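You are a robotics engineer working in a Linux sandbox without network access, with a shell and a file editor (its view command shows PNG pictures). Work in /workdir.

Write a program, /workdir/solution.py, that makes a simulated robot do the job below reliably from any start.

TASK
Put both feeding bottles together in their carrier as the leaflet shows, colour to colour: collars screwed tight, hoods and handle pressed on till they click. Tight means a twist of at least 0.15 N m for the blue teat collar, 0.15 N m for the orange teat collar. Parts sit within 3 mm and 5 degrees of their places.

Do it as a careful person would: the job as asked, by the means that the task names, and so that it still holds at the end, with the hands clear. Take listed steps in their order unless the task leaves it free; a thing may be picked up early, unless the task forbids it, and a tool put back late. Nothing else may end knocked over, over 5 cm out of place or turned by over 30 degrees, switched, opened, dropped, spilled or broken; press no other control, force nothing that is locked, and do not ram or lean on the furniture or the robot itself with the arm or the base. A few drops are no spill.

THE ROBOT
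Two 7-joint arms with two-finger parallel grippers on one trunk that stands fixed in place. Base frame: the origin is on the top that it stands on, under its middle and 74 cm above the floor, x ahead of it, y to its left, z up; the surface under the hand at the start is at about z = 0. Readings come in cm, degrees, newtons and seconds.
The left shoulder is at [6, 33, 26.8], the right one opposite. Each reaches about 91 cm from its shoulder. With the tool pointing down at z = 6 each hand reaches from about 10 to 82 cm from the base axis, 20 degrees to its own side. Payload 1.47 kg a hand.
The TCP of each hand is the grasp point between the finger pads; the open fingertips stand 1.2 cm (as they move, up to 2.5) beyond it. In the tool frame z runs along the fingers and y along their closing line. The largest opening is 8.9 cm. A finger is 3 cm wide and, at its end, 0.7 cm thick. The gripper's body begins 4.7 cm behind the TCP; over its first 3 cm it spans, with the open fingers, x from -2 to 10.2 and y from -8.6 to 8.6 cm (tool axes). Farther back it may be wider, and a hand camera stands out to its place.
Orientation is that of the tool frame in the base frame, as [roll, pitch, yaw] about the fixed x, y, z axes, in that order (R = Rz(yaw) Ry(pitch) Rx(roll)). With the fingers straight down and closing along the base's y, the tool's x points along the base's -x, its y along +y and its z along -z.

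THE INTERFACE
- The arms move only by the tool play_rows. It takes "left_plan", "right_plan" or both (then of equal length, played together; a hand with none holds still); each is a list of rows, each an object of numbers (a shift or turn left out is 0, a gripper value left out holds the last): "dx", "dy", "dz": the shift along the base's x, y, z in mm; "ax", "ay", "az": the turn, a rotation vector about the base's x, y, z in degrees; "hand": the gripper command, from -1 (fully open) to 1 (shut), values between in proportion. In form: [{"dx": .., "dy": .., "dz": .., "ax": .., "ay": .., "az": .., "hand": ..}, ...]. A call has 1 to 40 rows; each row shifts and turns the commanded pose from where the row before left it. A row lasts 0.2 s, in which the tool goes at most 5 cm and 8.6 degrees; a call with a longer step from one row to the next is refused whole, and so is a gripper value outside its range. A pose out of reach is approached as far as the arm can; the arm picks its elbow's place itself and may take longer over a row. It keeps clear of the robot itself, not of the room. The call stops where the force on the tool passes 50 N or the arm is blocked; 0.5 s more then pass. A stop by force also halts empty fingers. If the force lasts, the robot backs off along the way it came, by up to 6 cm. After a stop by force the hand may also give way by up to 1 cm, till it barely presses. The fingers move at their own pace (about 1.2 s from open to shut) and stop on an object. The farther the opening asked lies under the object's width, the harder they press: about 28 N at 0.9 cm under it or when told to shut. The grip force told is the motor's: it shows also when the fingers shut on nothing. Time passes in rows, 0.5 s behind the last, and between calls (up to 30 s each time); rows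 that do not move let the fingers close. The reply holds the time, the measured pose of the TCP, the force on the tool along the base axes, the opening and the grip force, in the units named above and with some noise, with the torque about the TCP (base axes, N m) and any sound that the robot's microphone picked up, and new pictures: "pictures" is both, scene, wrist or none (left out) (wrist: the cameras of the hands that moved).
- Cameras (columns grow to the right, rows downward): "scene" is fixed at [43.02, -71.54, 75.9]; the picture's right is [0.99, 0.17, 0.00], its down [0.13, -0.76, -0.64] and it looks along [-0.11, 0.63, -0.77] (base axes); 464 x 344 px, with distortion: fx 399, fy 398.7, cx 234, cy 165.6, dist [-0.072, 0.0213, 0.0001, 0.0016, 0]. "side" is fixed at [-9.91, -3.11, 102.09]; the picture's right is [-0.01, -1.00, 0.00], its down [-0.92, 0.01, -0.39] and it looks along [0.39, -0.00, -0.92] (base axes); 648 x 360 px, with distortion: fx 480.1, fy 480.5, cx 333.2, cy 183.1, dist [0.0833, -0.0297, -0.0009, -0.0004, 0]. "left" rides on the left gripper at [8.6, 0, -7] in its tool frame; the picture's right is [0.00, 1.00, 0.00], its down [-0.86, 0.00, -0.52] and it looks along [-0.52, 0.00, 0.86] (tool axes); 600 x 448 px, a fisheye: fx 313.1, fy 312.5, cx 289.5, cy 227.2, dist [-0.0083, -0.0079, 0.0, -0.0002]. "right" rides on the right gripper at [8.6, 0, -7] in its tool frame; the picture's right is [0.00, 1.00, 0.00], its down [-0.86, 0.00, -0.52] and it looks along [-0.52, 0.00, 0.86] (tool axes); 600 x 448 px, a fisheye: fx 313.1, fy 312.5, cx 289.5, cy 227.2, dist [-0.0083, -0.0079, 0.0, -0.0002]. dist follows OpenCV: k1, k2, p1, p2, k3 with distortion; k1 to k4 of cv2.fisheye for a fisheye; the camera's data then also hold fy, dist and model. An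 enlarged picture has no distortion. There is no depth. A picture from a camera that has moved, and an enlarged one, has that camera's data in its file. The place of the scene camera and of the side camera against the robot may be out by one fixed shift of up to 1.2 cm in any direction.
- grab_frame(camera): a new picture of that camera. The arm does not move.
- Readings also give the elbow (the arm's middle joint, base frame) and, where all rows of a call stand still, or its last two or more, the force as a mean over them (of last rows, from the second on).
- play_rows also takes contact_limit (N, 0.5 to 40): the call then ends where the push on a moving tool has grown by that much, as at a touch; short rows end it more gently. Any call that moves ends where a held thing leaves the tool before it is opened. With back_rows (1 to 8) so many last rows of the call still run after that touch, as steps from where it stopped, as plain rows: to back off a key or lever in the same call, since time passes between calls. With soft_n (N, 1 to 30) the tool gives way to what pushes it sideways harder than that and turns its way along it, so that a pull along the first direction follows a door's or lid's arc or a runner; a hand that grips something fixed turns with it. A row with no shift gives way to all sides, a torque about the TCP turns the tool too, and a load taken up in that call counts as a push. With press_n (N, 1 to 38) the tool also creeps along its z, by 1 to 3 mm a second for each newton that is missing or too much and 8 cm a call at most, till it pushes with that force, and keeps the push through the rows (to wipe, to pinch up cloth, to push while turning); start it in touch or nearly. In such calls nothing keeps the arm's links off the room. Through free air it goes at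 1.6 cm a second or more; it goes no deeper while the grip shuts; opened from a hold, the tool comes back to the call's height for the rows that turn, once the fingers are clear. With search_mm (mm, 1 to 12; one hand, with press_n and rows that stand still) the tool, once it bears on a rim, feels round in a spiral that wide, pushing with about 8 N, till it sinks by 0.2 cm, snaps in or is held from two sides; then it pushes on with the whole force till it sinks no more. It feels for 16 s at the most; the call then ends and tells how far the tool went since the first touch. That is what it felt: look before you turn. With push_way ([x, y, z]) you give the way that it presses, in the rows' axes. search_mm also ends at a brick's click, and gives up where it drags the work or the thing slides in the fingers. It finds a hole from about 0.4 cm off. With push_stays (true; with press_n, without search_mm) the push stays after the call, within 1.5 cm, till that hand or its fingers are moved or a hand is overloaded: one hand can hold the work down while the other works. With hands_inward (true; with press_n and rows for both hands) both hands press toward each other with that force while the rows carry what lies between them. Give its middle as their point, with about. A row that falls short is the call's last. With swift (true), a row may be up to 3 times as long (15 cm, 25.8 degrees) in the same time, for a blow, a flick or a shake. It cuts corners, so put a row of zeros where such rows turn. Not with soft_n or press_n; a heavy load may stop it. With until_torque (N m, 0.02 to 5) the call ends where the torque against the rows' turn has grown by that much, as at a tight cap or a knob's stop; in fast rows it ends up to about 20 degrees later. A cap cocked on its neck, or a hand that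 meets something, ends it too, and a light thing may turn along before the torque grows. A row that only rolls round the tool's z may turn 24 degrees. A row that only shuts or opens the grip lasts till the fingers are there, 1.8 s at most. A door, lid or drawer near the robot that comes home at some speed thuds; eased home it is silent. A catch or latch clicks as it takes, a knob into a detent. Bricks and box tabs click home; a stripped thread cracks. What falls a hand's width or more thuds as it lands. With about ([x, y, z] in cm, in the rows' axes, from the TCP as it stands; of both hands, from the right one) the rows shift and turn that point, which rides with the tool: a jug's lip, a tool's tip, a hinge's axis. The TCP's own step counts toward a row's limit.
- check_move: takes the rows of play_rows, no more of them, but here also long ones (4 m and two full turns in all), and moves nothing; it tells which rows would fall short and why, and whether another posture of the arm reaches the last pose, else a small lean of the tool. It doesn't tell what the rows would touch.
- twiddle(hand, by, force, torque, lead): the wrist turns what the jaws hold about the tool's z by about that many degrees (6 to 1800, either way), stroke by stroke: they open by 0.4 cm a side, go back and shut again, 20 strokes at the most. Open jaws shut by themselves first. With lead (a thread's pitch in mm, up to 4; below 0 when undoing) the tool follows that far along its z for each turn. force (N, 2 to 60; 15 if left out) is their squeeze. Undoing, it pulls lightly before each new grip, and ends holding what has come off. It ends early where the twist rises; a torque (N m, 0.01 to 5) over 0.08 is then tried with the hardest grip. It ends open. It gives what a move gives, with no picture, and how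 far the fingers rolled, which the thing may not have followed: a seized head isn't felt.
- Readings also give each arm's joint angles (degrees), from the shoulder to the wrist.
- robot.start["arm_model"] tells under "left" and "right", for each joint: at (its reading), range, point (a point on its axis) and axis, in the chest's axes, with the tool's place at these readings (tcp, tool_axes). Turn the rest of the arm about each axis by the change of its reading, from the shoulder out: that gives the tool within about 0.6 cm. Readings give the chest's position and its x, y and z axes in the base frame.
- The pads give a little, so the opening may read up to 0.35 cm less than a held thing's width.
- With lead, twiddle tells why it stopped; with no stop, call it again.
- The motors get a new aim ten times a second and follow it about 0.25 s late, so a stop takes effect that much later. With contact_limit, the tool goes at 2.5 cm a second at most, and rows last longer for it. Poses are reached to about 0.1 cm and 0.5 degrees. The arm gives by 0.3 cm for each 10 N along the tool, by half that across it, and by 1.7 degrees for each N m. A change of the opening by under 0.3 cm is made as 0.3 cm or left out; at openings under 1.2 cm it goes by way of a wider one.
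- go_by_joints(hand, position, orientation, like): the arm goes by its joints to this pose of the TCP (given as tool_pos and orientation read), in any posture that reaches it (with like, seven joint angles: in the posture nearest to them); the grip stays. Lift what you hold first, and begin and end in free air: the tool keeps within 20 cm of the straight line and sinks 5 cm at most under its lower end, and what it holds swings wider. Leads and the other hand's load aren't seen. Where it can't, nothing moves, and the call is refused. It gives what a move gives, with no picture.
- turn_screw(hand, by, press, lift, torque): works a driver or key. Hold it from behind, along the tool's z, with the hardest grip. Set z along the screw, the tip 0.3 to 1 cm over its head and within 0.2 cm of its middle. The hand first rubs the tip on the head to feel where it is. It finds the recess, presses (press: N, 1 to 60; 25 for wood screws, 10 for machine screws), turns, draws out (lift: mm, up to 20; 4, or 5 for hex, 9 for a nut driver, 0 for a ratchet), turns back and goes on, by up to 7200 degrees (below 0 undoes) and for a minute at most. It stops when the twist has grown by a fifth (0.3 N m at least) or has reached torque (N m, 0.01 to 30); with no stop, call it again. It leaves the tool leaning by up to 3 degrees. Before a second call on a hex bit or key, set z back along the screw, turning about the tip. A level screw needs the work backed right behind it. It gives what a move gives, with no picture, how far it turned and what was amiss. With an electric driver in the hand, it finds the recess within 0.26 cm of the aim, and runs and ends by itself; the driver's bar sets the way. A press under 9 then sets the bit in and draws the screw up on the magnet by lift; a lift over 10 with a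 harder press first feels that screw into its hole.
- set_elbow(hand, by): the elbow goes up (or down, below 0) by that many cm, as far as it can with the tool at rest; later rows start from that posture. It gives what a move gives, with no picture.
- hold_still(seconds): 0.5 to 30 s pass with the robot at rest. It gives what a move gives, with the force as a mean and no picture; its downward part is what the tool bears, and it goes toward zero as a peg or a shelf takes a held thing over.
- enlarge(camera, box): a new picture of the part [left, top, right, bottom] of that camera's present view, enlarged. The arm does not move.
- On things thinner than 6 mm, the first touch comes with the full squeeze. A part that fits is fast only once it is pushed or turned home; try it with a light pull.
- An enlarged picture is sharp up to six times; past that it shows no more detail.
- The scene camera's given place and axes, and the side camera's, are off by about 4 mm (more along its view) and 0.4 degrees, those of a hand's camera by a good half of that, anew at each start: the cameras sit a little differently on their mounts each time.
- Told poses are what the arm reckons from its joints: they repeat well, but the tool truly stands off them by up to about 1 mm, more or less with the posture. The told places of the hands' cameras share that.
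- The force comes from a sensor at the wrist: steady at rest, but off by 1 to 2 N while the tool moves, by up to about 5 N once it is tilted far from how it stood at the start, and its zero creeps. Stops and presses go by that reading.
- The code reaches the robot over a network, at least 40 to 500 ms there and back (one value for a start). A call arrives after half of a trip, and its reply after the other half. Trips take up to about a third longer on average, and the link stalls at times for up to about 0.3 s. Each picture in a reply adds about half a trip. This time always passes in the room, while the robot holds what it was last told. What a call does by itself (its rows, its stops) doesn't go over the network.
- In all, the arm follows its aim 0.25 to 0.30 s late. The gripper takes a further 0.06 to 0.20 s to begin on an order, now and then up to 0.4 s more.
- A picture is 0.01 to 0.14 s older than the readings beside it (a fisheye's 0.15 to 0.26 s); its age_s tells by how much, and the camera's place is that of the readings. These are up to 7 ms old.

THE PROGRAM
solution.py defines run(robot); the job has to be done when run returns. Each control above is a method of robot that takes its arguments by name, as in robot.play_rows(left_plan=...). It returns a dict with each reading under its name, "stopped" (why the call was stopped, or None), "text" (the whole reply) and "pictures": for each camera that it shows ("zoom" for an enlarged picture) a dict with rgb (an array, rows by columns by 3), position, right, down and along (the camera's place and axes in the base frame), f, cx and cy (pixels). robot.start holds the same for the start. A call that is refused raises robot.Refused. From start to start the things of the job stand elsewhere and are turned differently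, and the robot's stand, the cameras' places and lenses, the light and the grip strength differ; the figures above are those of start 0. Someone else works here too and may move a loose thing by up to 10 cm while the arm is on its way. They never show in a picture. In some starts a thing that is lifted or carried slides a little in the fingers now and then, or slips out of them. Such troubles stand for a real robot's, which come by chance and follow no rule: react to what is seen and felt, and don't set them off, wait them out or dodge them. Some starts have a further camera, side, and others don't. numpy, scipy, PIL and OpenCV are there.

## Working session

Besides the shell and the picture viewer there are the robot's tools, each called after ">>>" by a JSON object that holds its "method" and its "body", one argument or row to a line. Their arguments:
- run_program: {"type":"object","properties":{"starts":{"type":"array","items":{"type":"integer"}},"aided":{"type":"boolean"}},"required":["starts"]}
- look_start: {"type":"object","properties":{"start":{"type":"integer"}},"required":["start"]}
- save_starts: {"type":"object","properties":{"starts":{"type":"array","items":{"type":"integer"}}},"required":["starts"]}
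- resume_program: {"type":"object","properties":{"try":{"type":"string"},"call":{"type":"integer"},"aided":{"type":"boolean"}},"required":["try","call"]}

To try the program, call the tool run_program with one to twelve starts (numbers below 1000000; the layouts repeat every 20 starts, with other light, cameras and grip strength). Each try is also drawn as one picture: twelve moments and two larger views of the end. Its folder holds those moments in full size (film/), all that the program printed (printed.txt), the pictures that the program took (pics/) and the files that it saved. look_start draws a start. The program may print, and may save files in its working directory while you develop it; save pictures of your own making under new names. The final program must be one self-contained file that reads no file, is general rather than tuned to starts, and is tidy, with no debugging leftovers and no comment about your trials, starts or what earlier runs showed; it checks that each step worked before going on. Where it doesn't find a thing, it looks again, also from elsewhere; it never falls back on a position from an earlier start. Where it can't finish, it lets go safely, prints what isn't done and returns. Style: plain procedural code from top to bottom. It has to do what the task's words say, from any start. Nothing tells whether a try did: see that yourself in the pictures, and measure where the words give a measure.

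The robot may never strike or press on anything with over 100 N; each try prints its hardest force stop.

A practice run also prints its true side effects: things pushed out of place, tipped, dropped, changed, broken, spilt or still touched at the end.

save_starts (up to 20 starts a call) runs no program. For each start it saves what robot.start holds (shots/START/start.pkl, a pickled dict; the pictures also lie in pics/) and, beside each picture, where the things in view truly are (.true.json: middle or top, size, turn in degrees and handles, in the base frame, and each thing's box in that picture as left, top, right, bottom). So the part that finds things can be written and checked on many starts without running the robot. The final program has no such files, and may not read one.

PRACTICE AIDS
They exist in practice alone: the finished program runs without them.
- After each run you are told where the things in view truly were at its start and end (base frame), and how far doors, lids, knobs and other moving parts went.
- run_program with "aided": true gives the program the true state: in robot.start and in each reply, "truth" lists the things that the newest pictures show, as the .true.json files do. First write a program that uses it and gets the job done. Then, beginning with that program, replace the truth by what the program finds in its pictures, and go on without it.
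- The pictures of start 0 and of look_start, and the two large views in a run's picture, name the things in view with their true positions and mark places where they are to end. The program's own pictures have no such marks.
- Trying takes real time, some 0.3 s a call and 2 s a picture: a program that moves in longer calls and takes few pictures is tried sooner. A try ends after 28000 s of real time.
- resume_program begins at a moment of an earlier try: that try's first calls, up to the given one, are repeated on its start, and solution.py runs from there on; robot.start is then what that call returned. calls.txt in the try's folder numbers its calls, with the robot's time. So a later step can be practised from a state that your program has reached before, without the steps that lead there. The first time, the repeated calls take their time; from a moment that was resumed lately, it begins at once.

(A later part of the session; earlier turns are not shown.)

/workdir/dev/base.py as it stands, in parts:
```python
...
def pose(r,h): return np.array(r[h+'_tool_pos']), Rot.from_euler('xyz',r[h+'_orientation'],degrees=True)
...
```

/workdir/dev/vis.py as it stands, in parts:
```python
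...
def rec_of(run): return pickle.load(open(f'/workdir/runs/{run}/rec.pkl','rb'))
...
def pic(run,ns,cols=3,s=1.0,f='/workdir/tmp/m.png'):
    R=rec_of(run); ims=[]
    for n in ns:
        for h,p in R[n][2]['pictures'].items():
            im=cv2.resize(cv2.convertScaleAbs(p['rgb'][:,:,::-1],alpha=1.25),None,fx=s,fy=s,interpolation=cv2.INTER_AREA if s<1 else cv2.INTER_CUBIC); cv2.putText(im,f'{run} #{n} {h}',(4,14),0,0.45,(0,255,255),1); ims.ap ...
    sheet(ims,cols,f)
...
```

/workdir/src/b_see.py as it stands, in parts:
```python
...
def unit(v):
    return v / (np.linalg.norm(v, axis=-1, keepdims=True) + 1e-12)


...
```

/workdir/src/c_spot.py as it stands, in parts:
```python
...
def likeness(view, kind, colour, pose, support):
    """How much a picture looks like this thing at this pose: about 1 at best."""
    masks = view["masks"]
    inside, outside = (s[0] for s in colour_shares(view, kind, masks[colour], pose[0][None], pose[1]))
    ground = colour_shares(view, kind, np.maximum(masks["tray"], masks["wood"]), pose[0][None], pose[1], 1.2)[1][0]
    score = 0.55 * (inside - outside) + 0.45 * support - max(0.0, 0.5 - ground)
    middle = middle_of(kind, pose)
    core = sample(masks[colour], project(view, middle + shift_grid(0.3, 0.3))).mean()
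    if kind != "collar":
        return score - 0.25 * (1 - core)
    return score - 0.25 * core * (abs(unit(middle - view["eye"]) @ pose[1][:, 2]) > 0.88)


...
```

View /workdir/start0/pics/000_side.png

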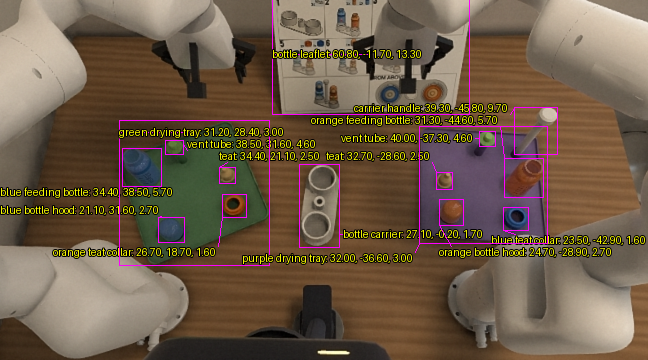

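```bash
cd /workdir && python3 - <<'E'
import re
s=open('src/c_spot.py').read()
s=s.replace('''    if kind != "collar":
        return score - 0.25 * (1 - core)
    return score - 0.25 * core * (abs(unit(middle - view["eye"]) @ pose[1][:, 2]) > 0.88)
''','''    if kind == "collar":
        return score - 0.25 * core * (abs(unit(middle - view["eye"]) @ pose[1][:, 2]) > 0.88)
    return score - 0.25 * (1 - core) * (kind == "hood")
''')
open('src/c_spot.py','w').write(s)
E
python3 tmp/v3.py 0 1 2 4 5 9 12 13 15 19 2>&1 | cut -c1-260
```

```text
0 [0.2 0.5 0.5 0.3 0.4 0.3 0.5 0.3 0.4 0.2 0.4 0.2] 2.0s front 51.0 sides 66.0 -74.0
     bbot:l150/0 0.0>180 0.0 obot:r180/0 0.1>290 0.0 oven:r120/0 0.0>270 0.0 bven:l210/0 0.0>180 0.0 btea:l195/0 0.0>180 0.0 otea:r165/0 0.4>270 0.0 bcol:r150/-15 0.7>180 0.0 
     HOLD left 260 -68 st-60 c5.6 [  60.    6.  -27.  166.  110.   67. -170.]
     ocol:l150/0 0.8>260 0.0 
     HOLD left 250 -75 st-70 c2.5 [  17.   26.    3.  138.   85.   75. -164.]
     bhoo:l180/-25 0.6>180 0.0 ohoo:r195/-15 0.5>80 0.0 hhan:r195/0 0.0>80 2.2 6.3s
1 [0.  0.5 0.5 0.3 0.3 0.4 0.5 0.4 0.4 0.3 0.3 0.4] 1.7s front 52.0 sides 77.0 -64.0
     bbot:l135/0 0.0>100 0.0 obot:r150/0 0.0>180 0.0 oven:r225/0 0.0>180 0.0 bven:l150/0 0.0>100 0.0 btea:l180/0 0.6>100 0.0 otea:r165/0 0.0>180 0.0 bcol:r15/15 0.2>150 0.0 
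     HOLD left 250 -75 st-70 c2.0 [  -9.   28.   14.  136.   68.   74. -162.]
     ocol:l30/25 0.0>180 0.0 
     HOLD right 140 -75 st-180 c0.6 [  -2.   36.   23.  124.   48.   78. -154.]
     bhoo:l225/0 0.7>100 0.0 ohoo:r210/0 0.5>180 0.0 hhan:r210/0 0.0>150 2.2 6.3s
2 [0.2 0.5 0.2 0.1 0.1 0.  0.1 0.1 0.2 0.1 0.  0.1] 2.0s front 52.0 sides 71.0 -69.0
     bbot:l165/0 0.0>180 0.0 obot:r180/0 0.2>270 0.0 oven:r105/0 0.0>250 0.0 bven:l150/0 0.0>180 0.0 btea:l210/0 0.0>180 0.0 otea:r165/0 0.0>250 0.0 bcol:r180/-15 0.7>180 0.0 
     HOLD left 240 -75 st-80 c1.3 [   5.   32.   14.  129.   70.   74. -158.]
     ocol:l210/-15 0.0>250 0.0 
     HOLD left 260 -75 st-60 c1.8 [  15.   35.    5.  122.   92.   70. -156.]
     bhoo:l180/-25 0.6>180 0.0 ohoo:r210/0 0.8>250 0.0 hhan:r210/0 0.0>70 2.2 6.6s
4 [0.1 0.6 0.2 0.3 0.1 0.3 0.1 0.3 0.2 0.3 0.2 0.2] 2.2s front 47.0 sides 71.0 -69.0
     bbot:l225/0 0.0>180 0.1 obot:r165/0 0.5>280 0.0 oven:r135/0 0.0>200 0.0 bven:l210/0 0.0>180 0.0 btea:l210/-15 0.2>180 0.0 otea:r150/-15 0.3>290 0.0 bcol:r300/25 0.0>180 0.0 
     HOLD left 210 -75 st220 c1.8 [ -20.   33.   35.  137.   32.   77. -156.]
     ocol:l345/25 0.4>210 0.0 
     HOLD right 140 -68 st-180 c1.9 [  12.   30.   16.  127.   55.   74. -153.]
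     bhoo:l210/-15 0.5>180 0.0 ohoo:r180/-25 1.2>290 0.0 hhan:r195/0 0.0>210 2.2 5.9s
5 [0.  0.6 0.2 0.1 0.1 0.2 0.5 0.2 0.2 0.4 0.4 0.1] 1.5s front 52.0 sides 65.0 -74.0
     bbot:l225/0 0.0>180 0.0 obot:r180/0 0.1>270 0.0 oven:r120/0 0.0>250 0.0 bven:l210/0 0.0>180 0.0 btea:l195/0 0.0>180 0.0 otea:r150/0 0.0>250 0.0 bcol:r180/-15 0.7>180 0.0 
     HOLD left 240 -75 st-80 c1.0 [  14.   34.   11.  125.   75.   73. -156.]
     ocol:l210/-15 0.2>240 0.0 
     HOLD left 250 -68 st-70 c1.6 [  19.   38.   10.  111.   80.   62. -145.]
     bhoo:l135/-15 0.0>180 0.0 ohoo:r165/-15 0.4>260 0.0 hhan:r195/0 0.0>250 2.3 5.8s
9 [0.2 0.5 0.1 0.1 0.2 0.1 0.3 0.1 0.1 0.1 0.2 0. ] 1.8s front 42.0 sides 71.0 -69.0
     bbot:l135/0 0.0>180 0.0 obot:r165/0 1.1>270 0.0 oven:r225/0 0.0>270 0.0 bven:l150/0 0.0>180 0.0 btea:l210/-15 0.2>180 0.0 otea:r195/0 0.9>270 0.0 bcol:r150/-25 0.9>180 0.0 
     HOLD right 350 -75 st30 c0.4 [109.  39. -15. 116. -63.  77. 152.]
     ocol:l165/-25 0.9>230 0.0 
     HOLD right 100 -75 st100 c4.1 [  37.   24.  -13.  142.  102.   77. -165.]
     bhoo:l45/25 0.1>190 0.0 ohoo:r210/-15 1.0>280 0.0 hhan:r195/0 0.0>50 2.2 5.8s
12 [0.3 0.6 0.4 0.3 0.3 0.2 0.3 0.2 0.4 0.4 0.4 0.4] 1.5s front 52.0 sides 82.0 -64.0
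     bbot:l135/0 0.0>180 0.2 obot:r180/0 0.2>290 0.0 oven:r120/0 0.0>270 0.0 bven:l150/0 0.0>180 0.0 btea:l180/0 1.0>180 0.0 otea:r165/0 0.0>270 0.0 bcol:r195/-15 0.9>180 0.0 
     HOLD right 0 -75 st40 c0.2 [ 99.  45. -11. 104. -76.  71. 146.]
     ocol:l15/25 0.0>270 0.0 
     HOLD left 250 -75 st-70 c0.6 [ -37.   36.   25.  124.   45.   79. -154.]
     bhoo:l180/-15 0.3>200 0.0 ohoo:r180/0 0.3>270 0.0 hhan:r210/0 0.0>90 2.2 4.9s
13 [0.2 0.5 0.1 0.3 0.2 0.6 0.3 0.4 0.1 0.4 0.2 0.7] 2.0s front 47.0 sides 71.0 -69.0
     bbot:l135/0 0.0>90 0.0 obot:r165/0 0.6>150 0.0 oven:r105/0 0.0>180 0.0 bven:l210/0 0.0>90 0.0 btea:l165/0 0.7>90 0.0 otea:r165/0 0.2>180 0.0 bcol:r315/25 0.5>110 0.0 
     HOLD left 250 -68 st-70 c3.7 [  16.   16.   -0.  149.   79.   70. -164.]
     ocol:l150/-15 0.8>180 0.0 
     HOLD right 130 -75 st-190 c40.2 [  27.   22.    4.  146.   78.   76. -168.]
     bhoo:l195/-25 0.6>280 0.0 ohoo:r180/-15 0.5>180 0.0 hhan:r195/0 0.0>110 2.2 5.9s
15 [0.5 0.8 0.2 0.2 0.3 0.5 0.2 0.5 0.4 0.4 0.1 0.5] 2.1s front 47.0 sides 64.0 -79.0
     bbot:l225/0 0.0>200 0.0 obot:r180/0 0.0>270 0.0 oven:r135/0 0.0>260 0.0 bven:l195/0 0.0>180 0.0 btea:l180/0 0.0>180 0.0 otea:r180/-15 0.7>280 0.0 bcol:r135/0 0.8>180 0.0 
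     HOLD left 260 -68 st-60 c6.2 [  83.    8.  -31.  163.  128.   65. -169.]
     ocol:l180/-15 0.3>250 0.0 
     HOLD right 130 -75 st-190 c1.4 [ -20.   30.   27.  137.   46.   75. -159.]
     bhoo:l330/25 0.2>190 0.0 ohoo:r180/-25 1.1>280 0.0 hhan:r195/0 0.0>250 2.3 7.3s
19 [0.2 0.7 0.2 0.1 0.2 0.  0.1 0.1 0.2 0.1 0.2 0.1] 1.8s front 47.0 sides 76.0 -64.0
     bbot:l135/0 0.0>100 0.0 obot:r180/0 0.2>180 0.0 oven:r135/0 0.0>180 0.0 bven:l150/0 0.0>100 0.0 btea:l210/0 0.2>100 0.0 otea:r165/0 0.0>180 0.0 bcol:r165/-15 1.1>110 0.0 
     HOLD left 260 -68 st-60 c2.2 [  16.   26.    3.  132.   89.   65. -156.]
     ocol:l180/-15 0.7>180 0.0 
     HOLD right 90 -68 st90 c6.0 [  39.   10.  -21.  160.  104.   68. -168.]
     bhoo:l165/-15 0.1>90 0.0 ohoo:r180/-15 0.5>180 0.0 hhan:r210/0 0.0>110 2.2 7.2s
```

```bash
cd /workdir && cat > dev/mk.sh <<'E'
#!/bin/bash
cd /workdir; cat src/*.py dev/probe.py > solution.py; python3 -c "import ast;ast.parse(open('solution.py').read())" && echo built
E
chmod +x dev/mk.sh; dev/mk.sh
```

```text
built
```

>>> {"method": "run_program", "body": {
  "starts": [0,1],
  "aided": true
}}

```text
start 0: the program ran to its end; ended at 796 s after 313 calls; force stops 0; side effects: feed handle is still touched; picture: runs/014_start0/film.png
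truly, at the start (base frame, cm): bottle carrier middle [27.1, -0.2, 1.7], turned -7.0 degrees; blue feeding bottle middle [34.4, 38.5, 5.7], turned -66.0 degrees; vent tube middle [38.5, 31.6, 4.6], turned 114.0 degrees; teat middle [34.4, 21.1, 2.5], turned 114.0 degrees; orange feeding bottle middle [31.3, -44.6, 5.7], turned -95.0 degrees; vent tube middle [40.0, -37.3, 4.6], turned 85.0 degrees; teat middle [32.7, -28.6, 2.5], turned 85.0 degrees; blue teat collar middle [23.5, -42.9, 1.6], turned 85.0 degrees; blue bottle hood middle [21.1, 31.6, 2.7], turned 114.0 degrees; orange teat collar middle [26.7, 18.7, 1.6], turned 114.0 degrees; orange bottle hood middle [24.7, -28.9, 2.7], turned 85.0 degrees; carrier handle middle [39.3, -45.8, 9.7], turned 85.0 degrees; bottle leaflet middle [60.8, -11.7, 13.3], turned -89.0 degrees; green drying tray middle [31.2, 28.4, 3.0], turned -66.0 degrees; purple drying tray middle [32.0, -36.6, 3.0], turned -95.0 degrees
truly, at the end (base frame, cm): bottle carrier middle [27.6, -0.2, 1.7], turned -7.0 degrees; blue feeding bottle middle [22.1, 0.5, 5.8], turned -42.0 degrees; vent tube middle [22.2, 0.4, 8.8], turned -154.0 degrees; teat middle [22.1, 0.5, 13.4], turned 161.0 degrees; orange feeding bottle middle [33.2, -0.9, 5.8], turned 29.0 degrees; vent tube middle [33.2, -0.9, 8.8], turned 147.0 degrees; teat middle [33.3, -0.9, 13.4], turned 100.0 degrees; blue teat collar middle [22.1, 0.5, 11.1], turned -150.0 degrees; blue bottle hood middle [22.1, 0.5, 14.1], turned 24.0 degrees; orange teat collar middle [33.2, -0.9, 11.1], turned -73.0 degrees; orange bottle hood middle [33.2, -0.9, 14.1], turned 91.0 degrees; carrier handle middle [33.1, -46.3, 22.5], turned 88.0 degrees; purple drying tray middle [32.0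, -36.5, 3.0], turned -95.0 degrees; green drying tray middle [31.2, 28.4, 3.0], turned -66.0 degrees
Stopped: the handle does not go in. Not done: handle.

start 1: the program ran to its end; ended at 763 s after 313 calls; force stops 0; side effects: feed handle is still touched; picture: runs/014_start1/film.png
truly, at the start (base frame, cm): bottle carrier middle [32.2, 2.7, 1.7], turned 56.0 degrees; blue feeding bottle middle [40.6, 47.7, 5.7], turned -98.0 degrees; vent tube middle [40.5, 39.7, 4.6], turned 82.0 degrees; teat middle [31.5, 32.8, 2.5], turned 82.0 degrees; orange feeding bottle middle [34.8, -35.4, 5.7], turned -94.0 degrees; vent tube middle [43.3, -28.0, 4.6], turned 86.0 degrees; teat middle [36.0, -19.4, 2.5], turned 86.0 degrees; blue teat collar middle [26.9, -33.8, 1.6], turned 86.0 degrees; blue bottle hood middle [25.6, 48.7, 2.7], turned 82.0 degrees; orange teat collar middle [23.8, 34.9, 1.6], turned 82.0 degrees; orange bottle hood middle [27.9, -19.8, 2.7], turned 86.0 degrees; carrier handle middle [42.7, -36.5, 9.7], turned 86.0 degrees; green drying tray middle [32.6, 40.7, 3.0], turned -98.0 degrees; bottle leaflet middle [62.5, 6.0, 13.3], turned -90.0 degrees; purple drying tray middle [35.4, -27.4, 3.0], turned -94.0 degrees
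truly, at the end (base frame, cm): bottle carrier middle [32.7, 3.0, 1.7], turned 53.0 degrees; blue feeding bottle middle [36.1, 7.5, 5.8], turned 67.0 degrees; vent tube middle [36.0, 7.5, 8.8], turned 172.0 degrees; teat middle [36.0, 7.5, 13.4], turned 162.0 degrees; orange feeding bottle middle [29.3, -1.5, 5.8], turned -1.0 degrees; vent tube middle [29.3, -1.5, 8.8], turned -164.0 degrees; teat middle [29.3, -1.5, 13.4], turned -178.0 degrees; blue teat collar middle [36.1, 7.5, 11.1], turned -32.0 degrees; blue bottle hood middle [36.1, 7.5, 14.1], turned 77.0 degrees; orange teat collar middle [29.3, -1.5, 11.1], turned -29.0 degrees; orange bottle hood middle [29.3, -1.5, 14.1], turned 61.0 degrees; carrier handle middle [33.4, -46.1, 21.7], turned 110.0 degrees; green drying tray middle [32.6, 40.7, 3.0], turned -98.0 degrees; purple drying tray middle [35.4, -27.4, 3.0], turned -94.0 degrees
Stopped: the handle does not go in. Not done: handle.
```

```bash
cd /workdir && grep -v '^  #' runs/014_start0/log.txt | cut -c1-170 | head -190
```

```text
>> survey()
>> calibrate(right)
 = fit_mount((,,,) <[26.93 -0.15 -0.  ] l0.0 h173>) -> (<[ 0.07 -0.15 -0.38] l0.2 h0>,<[27.1  -0.15 -0.  ] l0.0 h173>,0.96)
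>> calibrate(left)
 = fit_mount((,,,) <[27.1  -0.15 -0.  ] l0.0 h173>) -> (<[0.14 0.2  0.18] l0.2 h-0>,<[27.15 -0.1  -0.  ] l0.0 h173>,0.96)
>> fit_part(blue bottle)
>> fetch(blue bottle)
 = choose_grasp(blue bottle) -> (left,255,0)
 = locate_part(blue bottle) -> True
 = locate_part(blue bottle) -> True
<< fetch(blue bottle) -> left
>> put_in(left blue bottle)
>> aim(left blue bottle)
 = choose_placing(left blue bottle) -> 250.00
 = measure_grip(blue bottle) -> (0.06,0.82)
 = locate_carrier() -> True
<< aim(left blue bottle) -> 250.00
<< put_in(left blue bottle) -> True
 = locate_carrier() -> True
 = measure_seat(blue bottle) -> (True,<[21.72  0.61  0.69] l0.7 h-0>,0.89)
<< fit_part(blue bottle) -> left
>> fit_part(orange bottle)
>> fetch(orange bottle)
 = choose_grasp(orange bottle) -> (right,180,0)
 = locate_part(orange bottle) -> True
 = locate_part(orange bottle) -> True
<< fetch(orange bottle) -> right
>> put_in(right orange bottle)
>> aim(right orange bottle)
 = choose_placing(right orange bottle) -> 290.00
 = measure_grip(orange bottle) -> (0.12,0.82)
 = locate_carrier() -> True
<< aim(right orange bottle) -> 290.00
<< put_in(right orange bottle) -> True
 = locate_carrier() -> True
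 = measure_seat(orange bottle) -> (True,<[32.75 -0.8   0.71] l1.0 h-61>,0.84)
<< fit_part(orange bottle) -> right
>> fit_part(orange vent)
>> fetch(orange vent)
 = choose_grasp(orange vent) -> (right,225,0)
 = locate_part(orange vent) -> True
 = locate_part(orange vent) -> True
<< fetch(orange vent) -> right
>> put_in(right orange vent)
>> aim(right orange vent)
 = choose_placing(right orange vent) -> 270.00
 = measure_grip(orange vent) -> (0.16,0.95)
 = locate_carrier() -> True
 = locate_stack(orange) -> 0.74
<< aim(right orange vent) -> 270.00
<< put_in(right orange vent) -> True
 = locate_carrier() -> True
 = locate_stack(orange) -> 0.50
 = measure_seat(orange vent) -> (True,<[32.79 -0.87  4.97] l0.5 h0>,0.81)
<< fit_part(orange vent) -> right
>> fit_part(blue vent)
>> fetch(blue vent)
 = choose_grasp(blue vent) -> (left,15,0)
 = locate_part(blue vent) -> True
 = locate_part(blue vent) -> True
<< fetch(blue vent) -> left
>> put_in(left blue vent)
>> aim(left blue vent)
 = choose_placing(left blue vent) -> 80.00
 = measure_grip(blue vent) -> (0.11,0.95)
 = locate_carrier() -> True
 = locate_stack(blue) -> 0.85
<< aim(left blue vent) -> 80.00
<< put_in(left blue vent) -> True
 = locate_carrier() -> True
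 = locate_stack(blue) -> 0.54
 = measure_seat(blue vent) -> (True,<[21.74  0.57  4.96] l0.5 h0>,0.81)
<< fit_part(blue vent) -> left
>> fit_part(blue teat)
>> fetch(blue teat)
 = choose_grasp(blue teat) -> (left,60,0)
 = locate_part(blue teat) -> True
 = locate_part(blue teat) -> True
<< fetch(blue teat) -> left
>> put_in(left blue teat)
>> aim(left blue teat)
 = choose_placing(left blue teat) -> 80.00
 = measure_grip(blue teat) -> (0.62,0.83)
 = locate_carrier() -> True
 = locate_stack(blue) -> 0.69
<< aim(left blue teat) -> 80.00
<< put_in(left blue teat) -> True
 = locate_carrier() -> True
 = locate_stack(blue) -> 0.62
 = measure_seat(blue teat) -> (True,<[21.7   0.78 11.34] l0.7 h-0>,0.83)
<< fit_part(blue teat) -> left
>> fit_part(orange teat)
>> fetch(orange teat)
 = choose_grasp(orange teat) -> (right,345,0)
 = locate_part(orange teat) -> True
 = locate_part(orange teat) -> True
<< fetch(orange teat) -> right
>> put_in(right orange teat)
>> aim(right orange teat)
 = choose_placing(right orange teat) -> 340.00
 = measure_grip(orange teat) -> (0.03,0.82)
 = locate_carrier() -> True
 = locate_stack(orange) -> 0.73
<< aim(right orange teat) -> 340.00
<< put_in(right orange teat) -> True
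 = locate_carrier() -> True
 = locate_stack(orange) -> 0.53
 = measure_seat(orange teat) -> (True,<[33.01 -0.82 11.38] l1.2 h126>,0.75)
<< fit_part(orange teat) -> right
>> fit_part(blue collar)
>> fetch(blue collar)
 = choose_grasp(blue collar) -> (right,330,15)
 = locate_part(blue collar) -> True
 = locate_part(blue collar) -> True
<< fetch(blue collar) -> right
>> put_in(right blue collar)
>> aim(right blue collar)
 = choose_placing(right blue collar) -> 270.00
 = measure_grip(blue collar) -> (0.06,0.89)
 = locate_carrier() -> True
 = locate_stack(blue) -> 0.65
<< aim(right blue collar) -> 270.00
<< put_in(right blue collar) -> True
 = locate_carrier() -> True
 = locate_stack(blue) -> 0.47
 = measure_seat(blue collar) -> (True,<[21.59  0.47 10.63] l0.5 h-0>,0.92)
<< fit_part(blue collar) -> right
>> run_down(right blue collar)
 = locate_carrier() -> True
 = locate_stack(blue) -> 0.87
>> tighten(blue collar)
 = choose_hold(blue) -> ((left,260,-68,-60.00),5.55)
>> take_hold(left blue 260 -68)
 = locate_carrier() -> True
 = locate_stack(blue) -> 0.70
<< take_hold(left blue 260 -68) -> True
>> twist_tight(right left blue collar -60.00)
 = locate_carrier() -> True
 = locate_stack(blue) -> 0.70
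<< twist_tight(right left blue collar -60.00) -> 0.41
>> fit_part(orange collar)
>> fetch(orange collar)
 = choose_grasp(orange collar) -> (left,270,15)
 = locate_part(orange collar) -> True
 = locate_part(orange collar) -> True
<< fetch(orange collar) -> left
>> put_in(left orange collar)
>> aim(left orange collar)
 = choose_placing(left orange collar) -> 270.00
 = measure_grip(orange collar) -> (0.05,0.92)
 = locate_carrier() -> True
 = locate_stack(orange) -> 0.72
<< aim(left orange collar) -> 270.00
<< put_in(left orange collar) -> True
 = locate_carrier() -> True
 = locate_stack(orange) -> 0.46
 = measure_seat(orange collar) -> (True,<[32.88 -0.85 10.58] l0.5 h-0>,0.96)
<< fit_part(orange collar) -> left
>> run_down(left orange collar)
 = locate_carrier() -> True
 = locate_stack(orange) -> 0.75
>> tighten(orange collar)
 = choose_hold(orange) -> ((left,250,-75,-70.00),2.38)
>> take_hold(left orange 250 -75)
 = locate_carrier() -> True
 = locate_stack(orange) -> 0.79
<< take_hold(left orange 250 -75) -> True
>> twist_tight(right left orange collar -70.00)
 = locate_carrier() -> True
 = locate_stack(orange) -> 0.70
<< twist_tight(right left orange collar -70.00) -> 0.50
>> fit_part(blue hood)
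>> fetch(blue hood)
 = choose_grasp(blue hood) -> (left,345,25)
 = locate_part(blue hood) -> True
 = locate_part(blue hood) -> True
<< fetch(blue hood) -> left
>> put_in(left blue hood)
>> aim(left blue hood)
 = choose_placing(left blue hood) -> 260.00
 = measure_grip(blue hood) -> (0.09,0.83)
 = locate_carrier() -> True
 = locate_stack(blue) -> 0.82
<< aim(left blue hood) -> 260.00
<< put_in(left blue hood) -> True
 = locate_carrier() -> True
 = locate_stack(blue) -> 0.61
 = measure_seat(blue hood) -> (True,<[21.99  0.61 11.89] l0.3 h-0>,0.98)
<< fit_part(blue hood) -> left
>> press_home(left blue hood)
```

View /workdir/runs/014_start0/film.png

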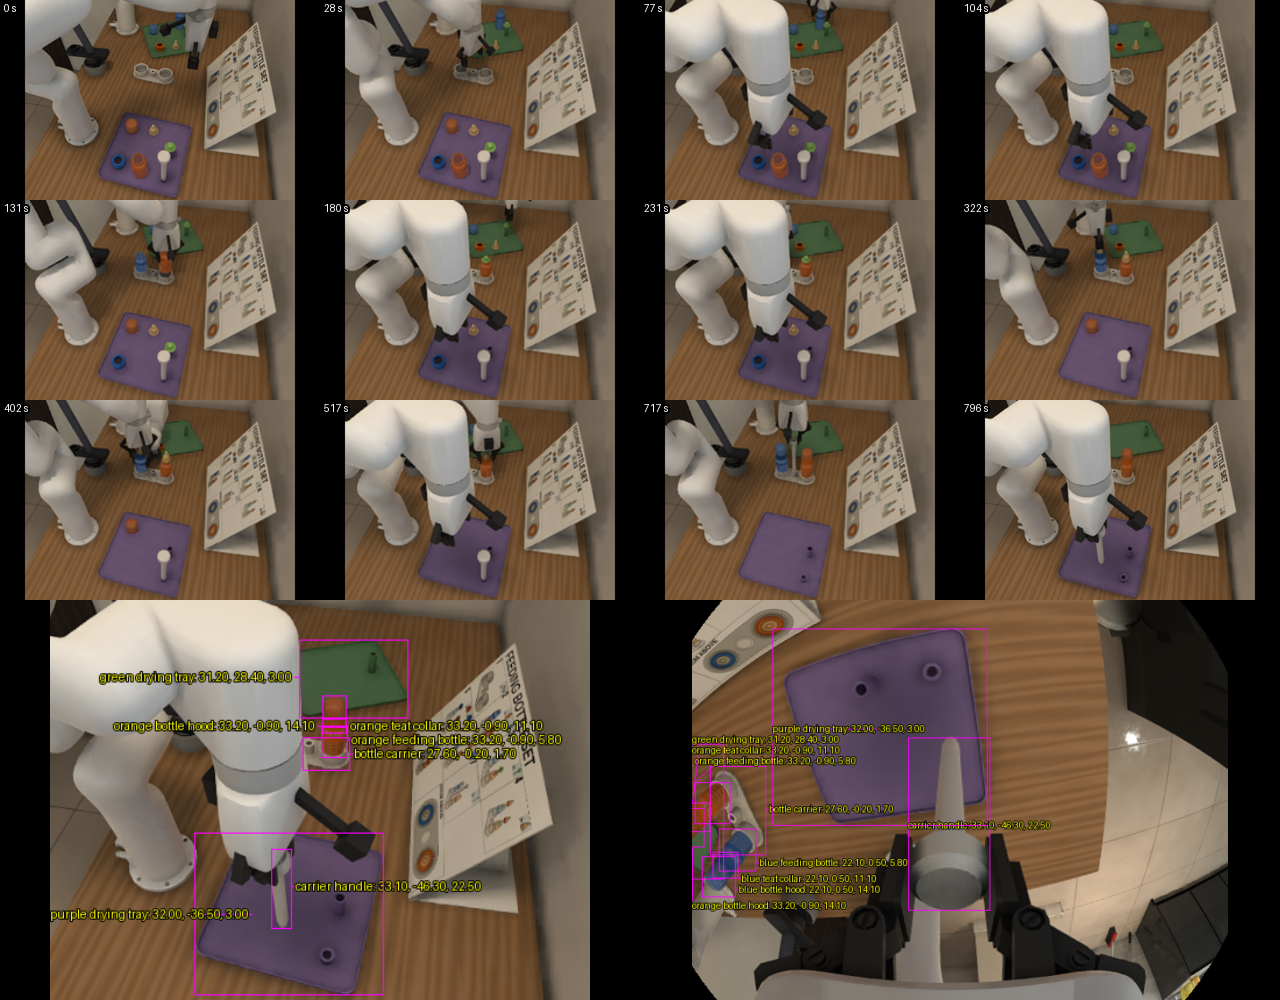

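```bash
cd /workdir && n=$(grep -n 'press_home(left blue hood' runs/014_start0/log.txt | head -1 | cut -d: -f1); tail -n +$((n-9)) runs/014_start0/log.txt | sed 's/ J\[[^]]*\]//' | cut -c1-230 | head -110
```

```text
  #249 t610 l n14 {'contact_limit': 4} p[21.98, 0.33, 16.18] o[24.9, -99.9] F[-0.4, -0.3, 0.2] Tz-0.02 w4.44/9 STOP stopped in row 14 (left hand): the force on the tool changed by as much as was asked; the commanded pose now l 
<< put_in(left blue hood) -> True
  #250 t612 l n2  p[21.96, 0.37, 16.19] o[24.9, -99.9] F[-0.2, 0.2, -0.6] Tz-0.01 w6.07/0  
  #251 t614 l n3  p[21.91, 0.4, 22.15] o[24.9, -99.9] F[-0.4, 0.3, -0.5] Tz-0.02 w6.07/0  
  #252 t614 l n1 {'pictures': 'wrist'} p[21.91, 0.41, 22.14] o[24.9, -99.9] F[-0.3, 0.3, -0.5] Tz-0.02 w6.07/0  
 = locate_carrier() -> True
 = locate_stack(blue) -> 0.61
 = measure_seat(blue hood) -> (True,<[21.99  0.61 11.89] l0.3 h-0>,0.98)
<< fit_part(blue hood) -> left
>> press_home(left blue hood)
  #253 t617 l n7  p[22.06, 0.61, 22.57] o[0.1, -99.9] F[-0.1, -0.1, 0.1] Tz-0.01 w6.07/0  
  #254 t618 l n1 {'pictures': 'wrist'} p[22.07, 0.6, 22.58] o[0.2, -99.9] F[-0.1, 0.0, 0.1] Tz-0.01 w6.07/0  
 = locate_carrier() -> True
 = locate_stack(blue) -> 0.87
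  #255 t620 l n2  p[21.96, 0.68, 21.63] o[0.2, -99.4] F[-0.2, -0.4, 0.0] Tz0.01 w6.07/0  
  #256 t622 l n2  p[21.97, 0.69, 21.64] o[0.2, -99.4] F[-0.3, -0.4, -0.0] Tz0.00 w0.00/20  
  #257 t625 l n12 {'contact_limit': 4} p[21.95, 0.68, 18.96] o[-0.3, -99.4] F[-0.3, -0.6, 0.6] Tz0.00 w0.00/19 STOP stopped in row 9 (left hand): the force on the tool changed by as much as was asked; the commanded pose now li 
  #258 t627 l n6 {'press_n': 10} p[22.06, 0.59, 18.84] o[-0.4, -99.9] F[-0.8, 1.3, 9.2] Tz0.01 w0.00/22  {'heard': 'snap'}
  #259 t629 l n6 {'press_n': 16} p[22.13, 0.54, 18.86] o[-0.3, -99.9] F[-1.2, 2.4, 15.4] Tz0.02 w0.00/22  
  #260 t631 l n6 {'press_n': 22} p[22.16, 0.48, 18.85] o[-0.3, -99.9] F[-2.3, 3.7, 21.5] Tz-0.02 w0.00/22  
  #261 t633 l n6 {'press_n': 28} p[22.15, 0.44, 18.84] o[-0.3, -99.9] F[-2.7, 4.8, 27.3] Tz0.00 w0.00/22  
  #262 t634 l n3  p[21.98, 0.73, 22.51] o[-0.5, -99.9] F[-0.1, -0.1, -0.4] Tz0.00 w0.00/20  
>> fit_part(orange hood)
>> fetch(orange hood)
 = choose_grasp(orange hood) -> (right,345,25)
  #263 t639 l n18  p[32.95, 45.93, 31.93] o[0.1, 15.1] F[-0.6, 0.3, -0.0] Tz-0.01 w0.00/20  
  #264 t642 r n12  p[24.82, -28.76, 10.09] o[25.1, -14.9] F[-0.1, -0.3, 0.8] Tz-0.01 w6.89/0  
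  #265 t644 r n1 {'pictures': 'wrist'} p[24.85, -28.77, 10.12] o[25.0, -14.9] F[0.1, -0.2, 0.8] Tz0.01 w6.89/0  
 = locate_part(orange hood) -> True
  #266 t645 r n2  p[24.95, -28.87, 8.89] o[25.1, -15.1] F[0.0, -0.2, 0.7] Tz-0.01 w6.89/0  
  #267 t648 r n12 {'contact_limit': 5} p[24.88, -28.91, 4.74] o[24.9, -14.8] F[0.0, -0.1, 0.8] Tz0.00 w6.89/0  
  #268 t649 r n1 {'pictures': 'wrist'} p[24.88, -28.91, 4.75] o[24.9, -14.8] F[-0.0, -0.2, 0.8] Tz0.00 w6.89/0  
 = locate_part(orange hood) -> True
  #269 t651 r n2  p[24.88, -28.91, 4.75] o[24.9, -14.8] F[-0.1, -0.2, 1.0] Tz0.00 w4.32/6  
  #270 t652 r n1 {'pictures': 'wrist'} p[24.88, -28.91, 4.75] o[24.9, -14.8] F[-0.1, -0.2, 1.1] Tz-0.01 w4.32/6  
  #271 t654 r n4  p[24.81, -28.91, 6.73] o[24.9, -14.8] F[0.1, 0.0, 0.6] Tz0.00 w4.32/6  
<< fetch(orange hood) -> right
>> put_in(right orange hood)
>> aim(right orange hood)
 = choose_placing(right orange hood) -> 350.00
  #272 t658 r n15  p[33.25, -0.99, 21.95] o[24.9, -10.3] F[0.3, 0.0, 0.7] Tz0.00 w4.32/6  
  #273 t659 r n1 {'pictures': 'wrist'} p[33.26, -1.03, 21.95] o[24.9, -9.8] F[0.1, 0.0, 0.5] Tz0.02 w4.32/6  
 = measure_grip(orange hood) -> (0.04,0.87)
 = locate_carrier() -> True
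 = locate_stack(orange) -> 0.78
  #274 t661 r n3  p[33.36, -1.08, 20.98] o[24.9, -9.8] F[-0.1, 0.0, 0.6] Tz0.00 w4.32/6  
<< aim(right orange hood) -> 350.00
  #275 t665 r n14 {'contact_limit': 4} p[33.41, -1.04, 16.18] o[24.9, -10.3] F[-0.2, -0.4, 2.1] Tz-0.01 w4.44/8 STOP stopped in row 14 (right hand): the force on the tool changed by as much as was asked; the commanded pose now  
<< put_in(right orange hood) -> True
  #276 t666 r n2  p[33.42, -1.05, 16.18] o[24.9, -10.3] F[-0.1, -0.3, 0.9] Tz-0.02 w6.00/0  
  #277 t668 r n3  p[33.41, -1.05, 22.07] o[24.8, -10.3] F[0.0, -0.1, 0.4] Tz-0.01 w6.00/0  
  #278 t669 r n1 {'pictures': 'wrist'} p[33.4, -1.05, 22.05] o[24.9, -10.3] F[-0.0, 0.0, 0.6] Tz-0.01 w6.00/0  
 = locate_carrier() -> True
 = locate_stack(orange) -> 0.55
 = measure_seat(orange hood) -> (True,<[33.21 -1.01 11.89] l0.1 h0>,0.86)
<< fit_part(orange hood) -> right
>> press_home(right orange hood)
  #279 t672 r n7  p[33.19, -1.03, 22.49] o[0.1, -10.4] F[0.2, -0.4, -0.3] Tz0.00 w6.00/0  
  #280 t673 r n1 {'pictures': 'wrist'} p[33.19, -1.03, 22.48] o[0.2, -10.3] F[-0.1, -0.4, -0.3] Tz0.00 w6.00/0  
 = locate_carrier() -> True
 = locate_stack(orange) -> 0.77
  #281 t675 r n2  p[33.09, -0.99, 21.77] o[0.0, -10.3] F[-0.4, -0.5, 0.0] Tz0.01 w6.00/0  
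  #282 t677 r n2  p[33.09, -1.0, 21.78] o[0.0, -10.3] F[-0.4, -0.3, -0.1] Tz0.00 w0.00/22  
  #283 t680 r n12 {'contact_limit': 4} p[33.1, -1.0, 19.0] o[0.0, -10.3] F[-0.4, -0.2, 1.2] Tz0.00 w0.00/22 STOP stopped in row 9 (right hand): the force on the tool changed by as much as was asked; the commanded pose now l 
  #284 t682 r n6 {'press_n': 10} p[33.2, -0.86, 18.95] o[-0.2, -10.3] F[-1.5, -1.1, 8.6] Tz0.00 w0.00/22  
  #285 t684 r n6 {'press_n': 16} p[33.23, -0.81, 18.89] o[-0.1, -10.3] F[-3.0, -2.2, 14.8] Tz0.01 w0.00/22  {'heard': 'snap'}
  #286 t686 r n6 {'press_n': 22} p[33.29, -0.76, 18.91] o[-0.1, -10.2] F[-4.2, -3.1, 21.2] Tz0.01 w0.00/22  
  #287 t688 r n6 {'press_n': 28} p[33.38, -0.61, 18.93] o[-0.2, -10.3] F[-4.7, -4.1, 27.0] Tz0.01 w0.00/22  
  #288 t689 r n3  p[33.12, -1.05, 22.31] o[-0.4, -10.3] F[-0.1, -0.3, 0.0] Tz0.00 w0.00/23  
>> fit_part(handle)
>> fetch(handle)
 = choose_grasp(handle) -> (right,345,0)
  #289 t693 r n15  p[39.0, -45.62, 23.47] o[0.2, -15.0] F[-0.6, -0.9, -0.2] Tz0.00 w5.83/0  
  #290 t694 r n1 {'pictures': 'wrist'} p[39.02, -45.6, 23.47] o[0.2, -15.0] F[-0.3, -0.3, -0.2] Tz0.00 w5.83/0  
 = locate_part(handle) -> True
  #291 t696 r n2  p[39.05, -45.69, 22.17] o[0.3, -15.0] F[-0.2, -0.4, 0.2] Tz0.00 w5.83/0  
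  #292 t698 r n9 {'contact_limit': 5} p[39.06, -45.68, 19.09] o[-0.1, -15.0] F[-0.3, -0.4, 0.0] Tz0.00 w5.83/0  
  #293 t700 r n1 {'pictures': 'wrist'} p[39.07, -45.68, 19.11] o[-0.2, -15.0] F[-0.2, -0.3, 0.1] Tz0.00 w5.83/0  
 = locate_part(handle) -> True
  #294 t701 r n2 {'contact_limit': 5} p[38.96, -45.59, 19.18] o[-0.4, -15.0] F[-0.2, -0.4, -0.4] Tz-0.01 w5.83/0  
  #295 t703 r n2  p[38.92, -45.6, 19.18] o[0.1, -15.0] F[-0.3, -0.5, -0.1] Tz0.00 w3.31/21  
  #296 t704 r n1 {'pictures': 'wrist'} p[38.92, -45.6, 19.18] o[0.1, -15.0] F[-0.2, -0.5, 0.0] Tz0.00 w3.31/21  
  #297 t706 r n4  p[38.95, -45.62, 21.21] o[0.1, -15.0] F[-0.3, -0.4, -0.4] Tz0.00 w3.31/21  
<< fetch(handle) -> right
>> put_in(right handle)
>> aim(right handle)
 = choose_placing(right handle) -> 270.00
  #298 t712 r n22  p[27.63, -0.28, 24.13] o[0.1, -90.2] F[-0.4, -0.5, -0.6] Tz0.00 w3.31/22  
  #299 t713 r n1 {'pictures': 'wrist'} p[27.66, -0.29, 24.15] o[0.1, -90.2] F[-0.3, -0.4, -0.5] Tz0.00 w3.31/22  
 = measure_grip(handle) -> (0.08,0.88)
 = locate_carrier() -> True
  #300 t715 r n2  p[27.78, -0.24, 23.16] o[0.1, -90.2] F[-0.4, -0.3, -0.2] Tz0.00 w3.31/21  
<< aim(right handle) -> 270.00
  #301 t717 r n11 {'contact_limit': 4} p[27.86, -0.2, 21.61] o[0.1, -90.2] F[-0.2, -0.5, 0.4] Tz0.00 w3.31/21 STOP stopped in row 6 (right hand): the force on the tool changed by as much as was asked; the commanded pose now l 
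  #302 t734 r n3 {'press_n': 6, 'search_mm': 3, 'push_way': [0, 0, -1]} p[28.16, -0.1, 21.52] o[0.3, -91.0] F[-0.5, -0.4, 5.6] Tz0.00 w3.31/21  {'the right tool went since the first touch': [0.27, 0.03, -0.07]}
>> aim(right handle)
 = choose_placing(right handle) -> 80.00
  #303 t741 r n31  p[27.49, -0.26, 23.9] o[-0.3, 81.0] F[-0.3, -0.3, -0.1] Tz0.00 w3.31/21  
  #304 t742 r n1 {'pictures': 'wrist'} p[27.5, -0.25, 23.92] o[-0.3, 81.0] F[-0.1, -0.3, -0.3] Tz-0.01 w3.31/21  
 = measure_grip(handle) -> (0.19,0.84)
 = locate_carrier() -> True
  #305 t744 r n2  p[27.51, -0.18, 23.09] o[0.4, 80.0] F[-0.1, -0.3, -0.2] Tz-0.01 w3.31/21  
<< aim(right handle) -> 80.00
  #306 t746 r n11 {'contact_limit': 4} p[27.55, -0.13, 21.52] o[0.4, 80.0] F[-0.2, -0.4, 0.4] Tz0.00 w3.31/21 STOP stopped in row 6 (right hand): the force on the tool changed by as much as was asked; the commanded pose now l 
  #307 t764 r n3 {'press_n': 6, 'search_mm': 3, 'push_way': [0, 0, -1]} p[27.77, -0.14, 21.42] o[-0.1, 79.4] F[-0.3, -0.4, 5.5] Tz0.01 w3.31/21  {'the right tool went since the first touch': [0.2, 0.05, -0.09]}
>> aim(right handle)
 = choose_placing(right handle) -> 10.00
  #308 t768 r n19  p[27.58, -0.2, 23.74] o[0.7, 10.7] F[-0.3, -0.4, -0.2] Tz0.00 w3.31/21  
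  #309 t769 r n1 {'pictures': 'wrist'} p[27.6, -0.19, 23.77] o[0.7, 10.7] F[-0.2, -0.4, -0.2] Tz0.00 w3.31/21  
 = measure_grip(handle) -> (0.34,0.65)
```

```bash
cd /workdir && python3 - <<'E'
import sys; sys.path.insert(0,'dev')
from vis import *
R=rec_of('014_start0')
for n in (290,299,304,309):
    for t in R[n][2]['truth']:
        if 'handle' in t['name'] or 'carrier' in t['name']: print(n,t)
pic('014_start0',[290,299,304,309],2,1.2)
print(R[302][2]['text'])
print(R[258][2]['text'])
E
```

```text
290 {'name': 'bottle carrier', 'centre': [27.6, -0.2, 1.7], 'size': [18.8, 7.6, 3.4], 'yaw': -7.0, 'tilt': 0, 'foot_top_z': [0.0, 3.4]}
290 {'name': 'carrier handle', 'centre': [39.2, -45.7, 9.7], 'size': [3.4, 3.4, 18.2], 'yaw': 85.0, 'tilt': 0, 'foot_top_z': [0.6, 18.8]}
299 {'name': 'bottle carrier', 'centre': [27.6, -0.2, 1.7], 'size': [18.8, 7.6, 3.4], 'yaw': -7.0, 'tilt': 0, 'foot_top_z': [0.0, 3.4]}
299 {'name': 'carrier handle', 'centre': [27.6, -0.6, 14.7], 'size': [3.4, 3.4, 18.2], 'yaw': 10.0, 'tilt': 0, 'foot_top_z': [5.6, 23.8]}
304 {'name': 'bottle carrier', 'centre': [27.6, -0.2, 1.7], 'size': [18.8, 7.6, 3.4], 'yaw': -7.0, 'tilt': 0, 'foot_top_z': [0.0, 3.4]}
304 {'name': 'carrier handle', 'centre': [27.6, 0.4, 14.5], 'size': [3.4, 3.4, 18.2], 'yaw': -178.0, 'tilt': 2, 'foot_top_z': [5.3, 23.7]}
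309 {'name': 'bottle carrier', 'centre': [27.6, -0.2, 1.7], 'size': [18.8, 7.6, 3.4], 'yaw': -7.0, 'tilt': 0, 'foot_top_z': [0.0, 3.4]}
309 {'name': 'carrier handle', 'centre': [27.9, -0.1, 14.5], 'size': [3.4, 3.4, 18.2], 'yaw': 112.0, 'tilt': 0, 'foot_top_z': [5.3, 23.6]}
time_s: 734.1
left_tool_pos: [32.94, 45.94, 31.92]
left_orientation: [-179.8, 0.1, 15.1]
left_ft_force: [-0.3, 0.0, -0.1]
left_mean force: [-0.22, -0.05, -0.13]
left_torque: [0.0, -0.04, -0.01]
left_grip_width: 0.0
left_grasp_force: 19.9
left_joint angles: [-47.9, -37.2, 16.1, 133.2, 9.5, 83.1, -21.0]
left_elbow: [-2.1, 21.9, 53.19]
right_tool_pos: [28.16, -0.1, 21.52]
right_orientation: [179.2, 0.3, -91.0]
right_ft_force: [-1.1, 0.1, 5.9]
right_mean force: [-0.52, -0.38, 5.56]
right_torque: [0.13, 0.08, 0.0]
right_grip_width: 3.31
right_grasp_force: 21.2
right_joint angles: [8.2, -18.3, 43.9, 132.4, 15.2, 62.1, 134.3]
right_elbow: [-0.11, -30.21, 55.79]
right joints allow a turn about the tool's z of: [70.0, -320.0]
the right tool went since the first touch: [0.27, 0.03, -0.07]
chest position: [0.02, 0.01, 26.8]
chest axes: [[1.0, 0.0, 0.0001], [0.0, 1.0, 0.0], [-0.0001, 0.0, 1.0]]
time_s: 626.8
left_tool_pos: [22.06, 0.59, 18.84]
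left_orientation: [-180.0, -0.4, -99.9]
left_ft_force: [-0.8, 1.6, 10.4]
left_mean force: [-0.77, 1.3, 9.2]
left_torque: [0.2, -0.04, 0.01]
left_grip_width: 0.0
left_grasp_force: 22.5
left_joint angles: [3.5, -32.9, 54.7, 140.9, 30.2, 62.8, -61.3]
left_elbow: [-7.61, 29.49, 53.11]
right_tool_pos: [32.98, -45.96, 32.02]
right_orientation: [-180.0, 0.1, -15.1]
right_ft_force: [-0.4, -0.2, -0.3]
right_mean force: [-0.29, -0.31, -0.24]
right_torque: [0.03, -0.05, 0.01]
right_grip_width: 6.48
right_grasp_force: 0.1
right_joint angles: [0.7, -37.8, -18.8, 132.8, -11.4, 83.7, 2.0]
right_elbow: [-7.99, -34.91, 52.99]
left joints allow a turn about the tool's z of: [130.0, -240.0]
chest position: [0.02, 0.01, 26.8]
chest axes: [[1.0, 0.0, 0.0001], [0.0, 1.0, 0.0], [-0.0001, 0.0, 1.0]]
heard: snap
```

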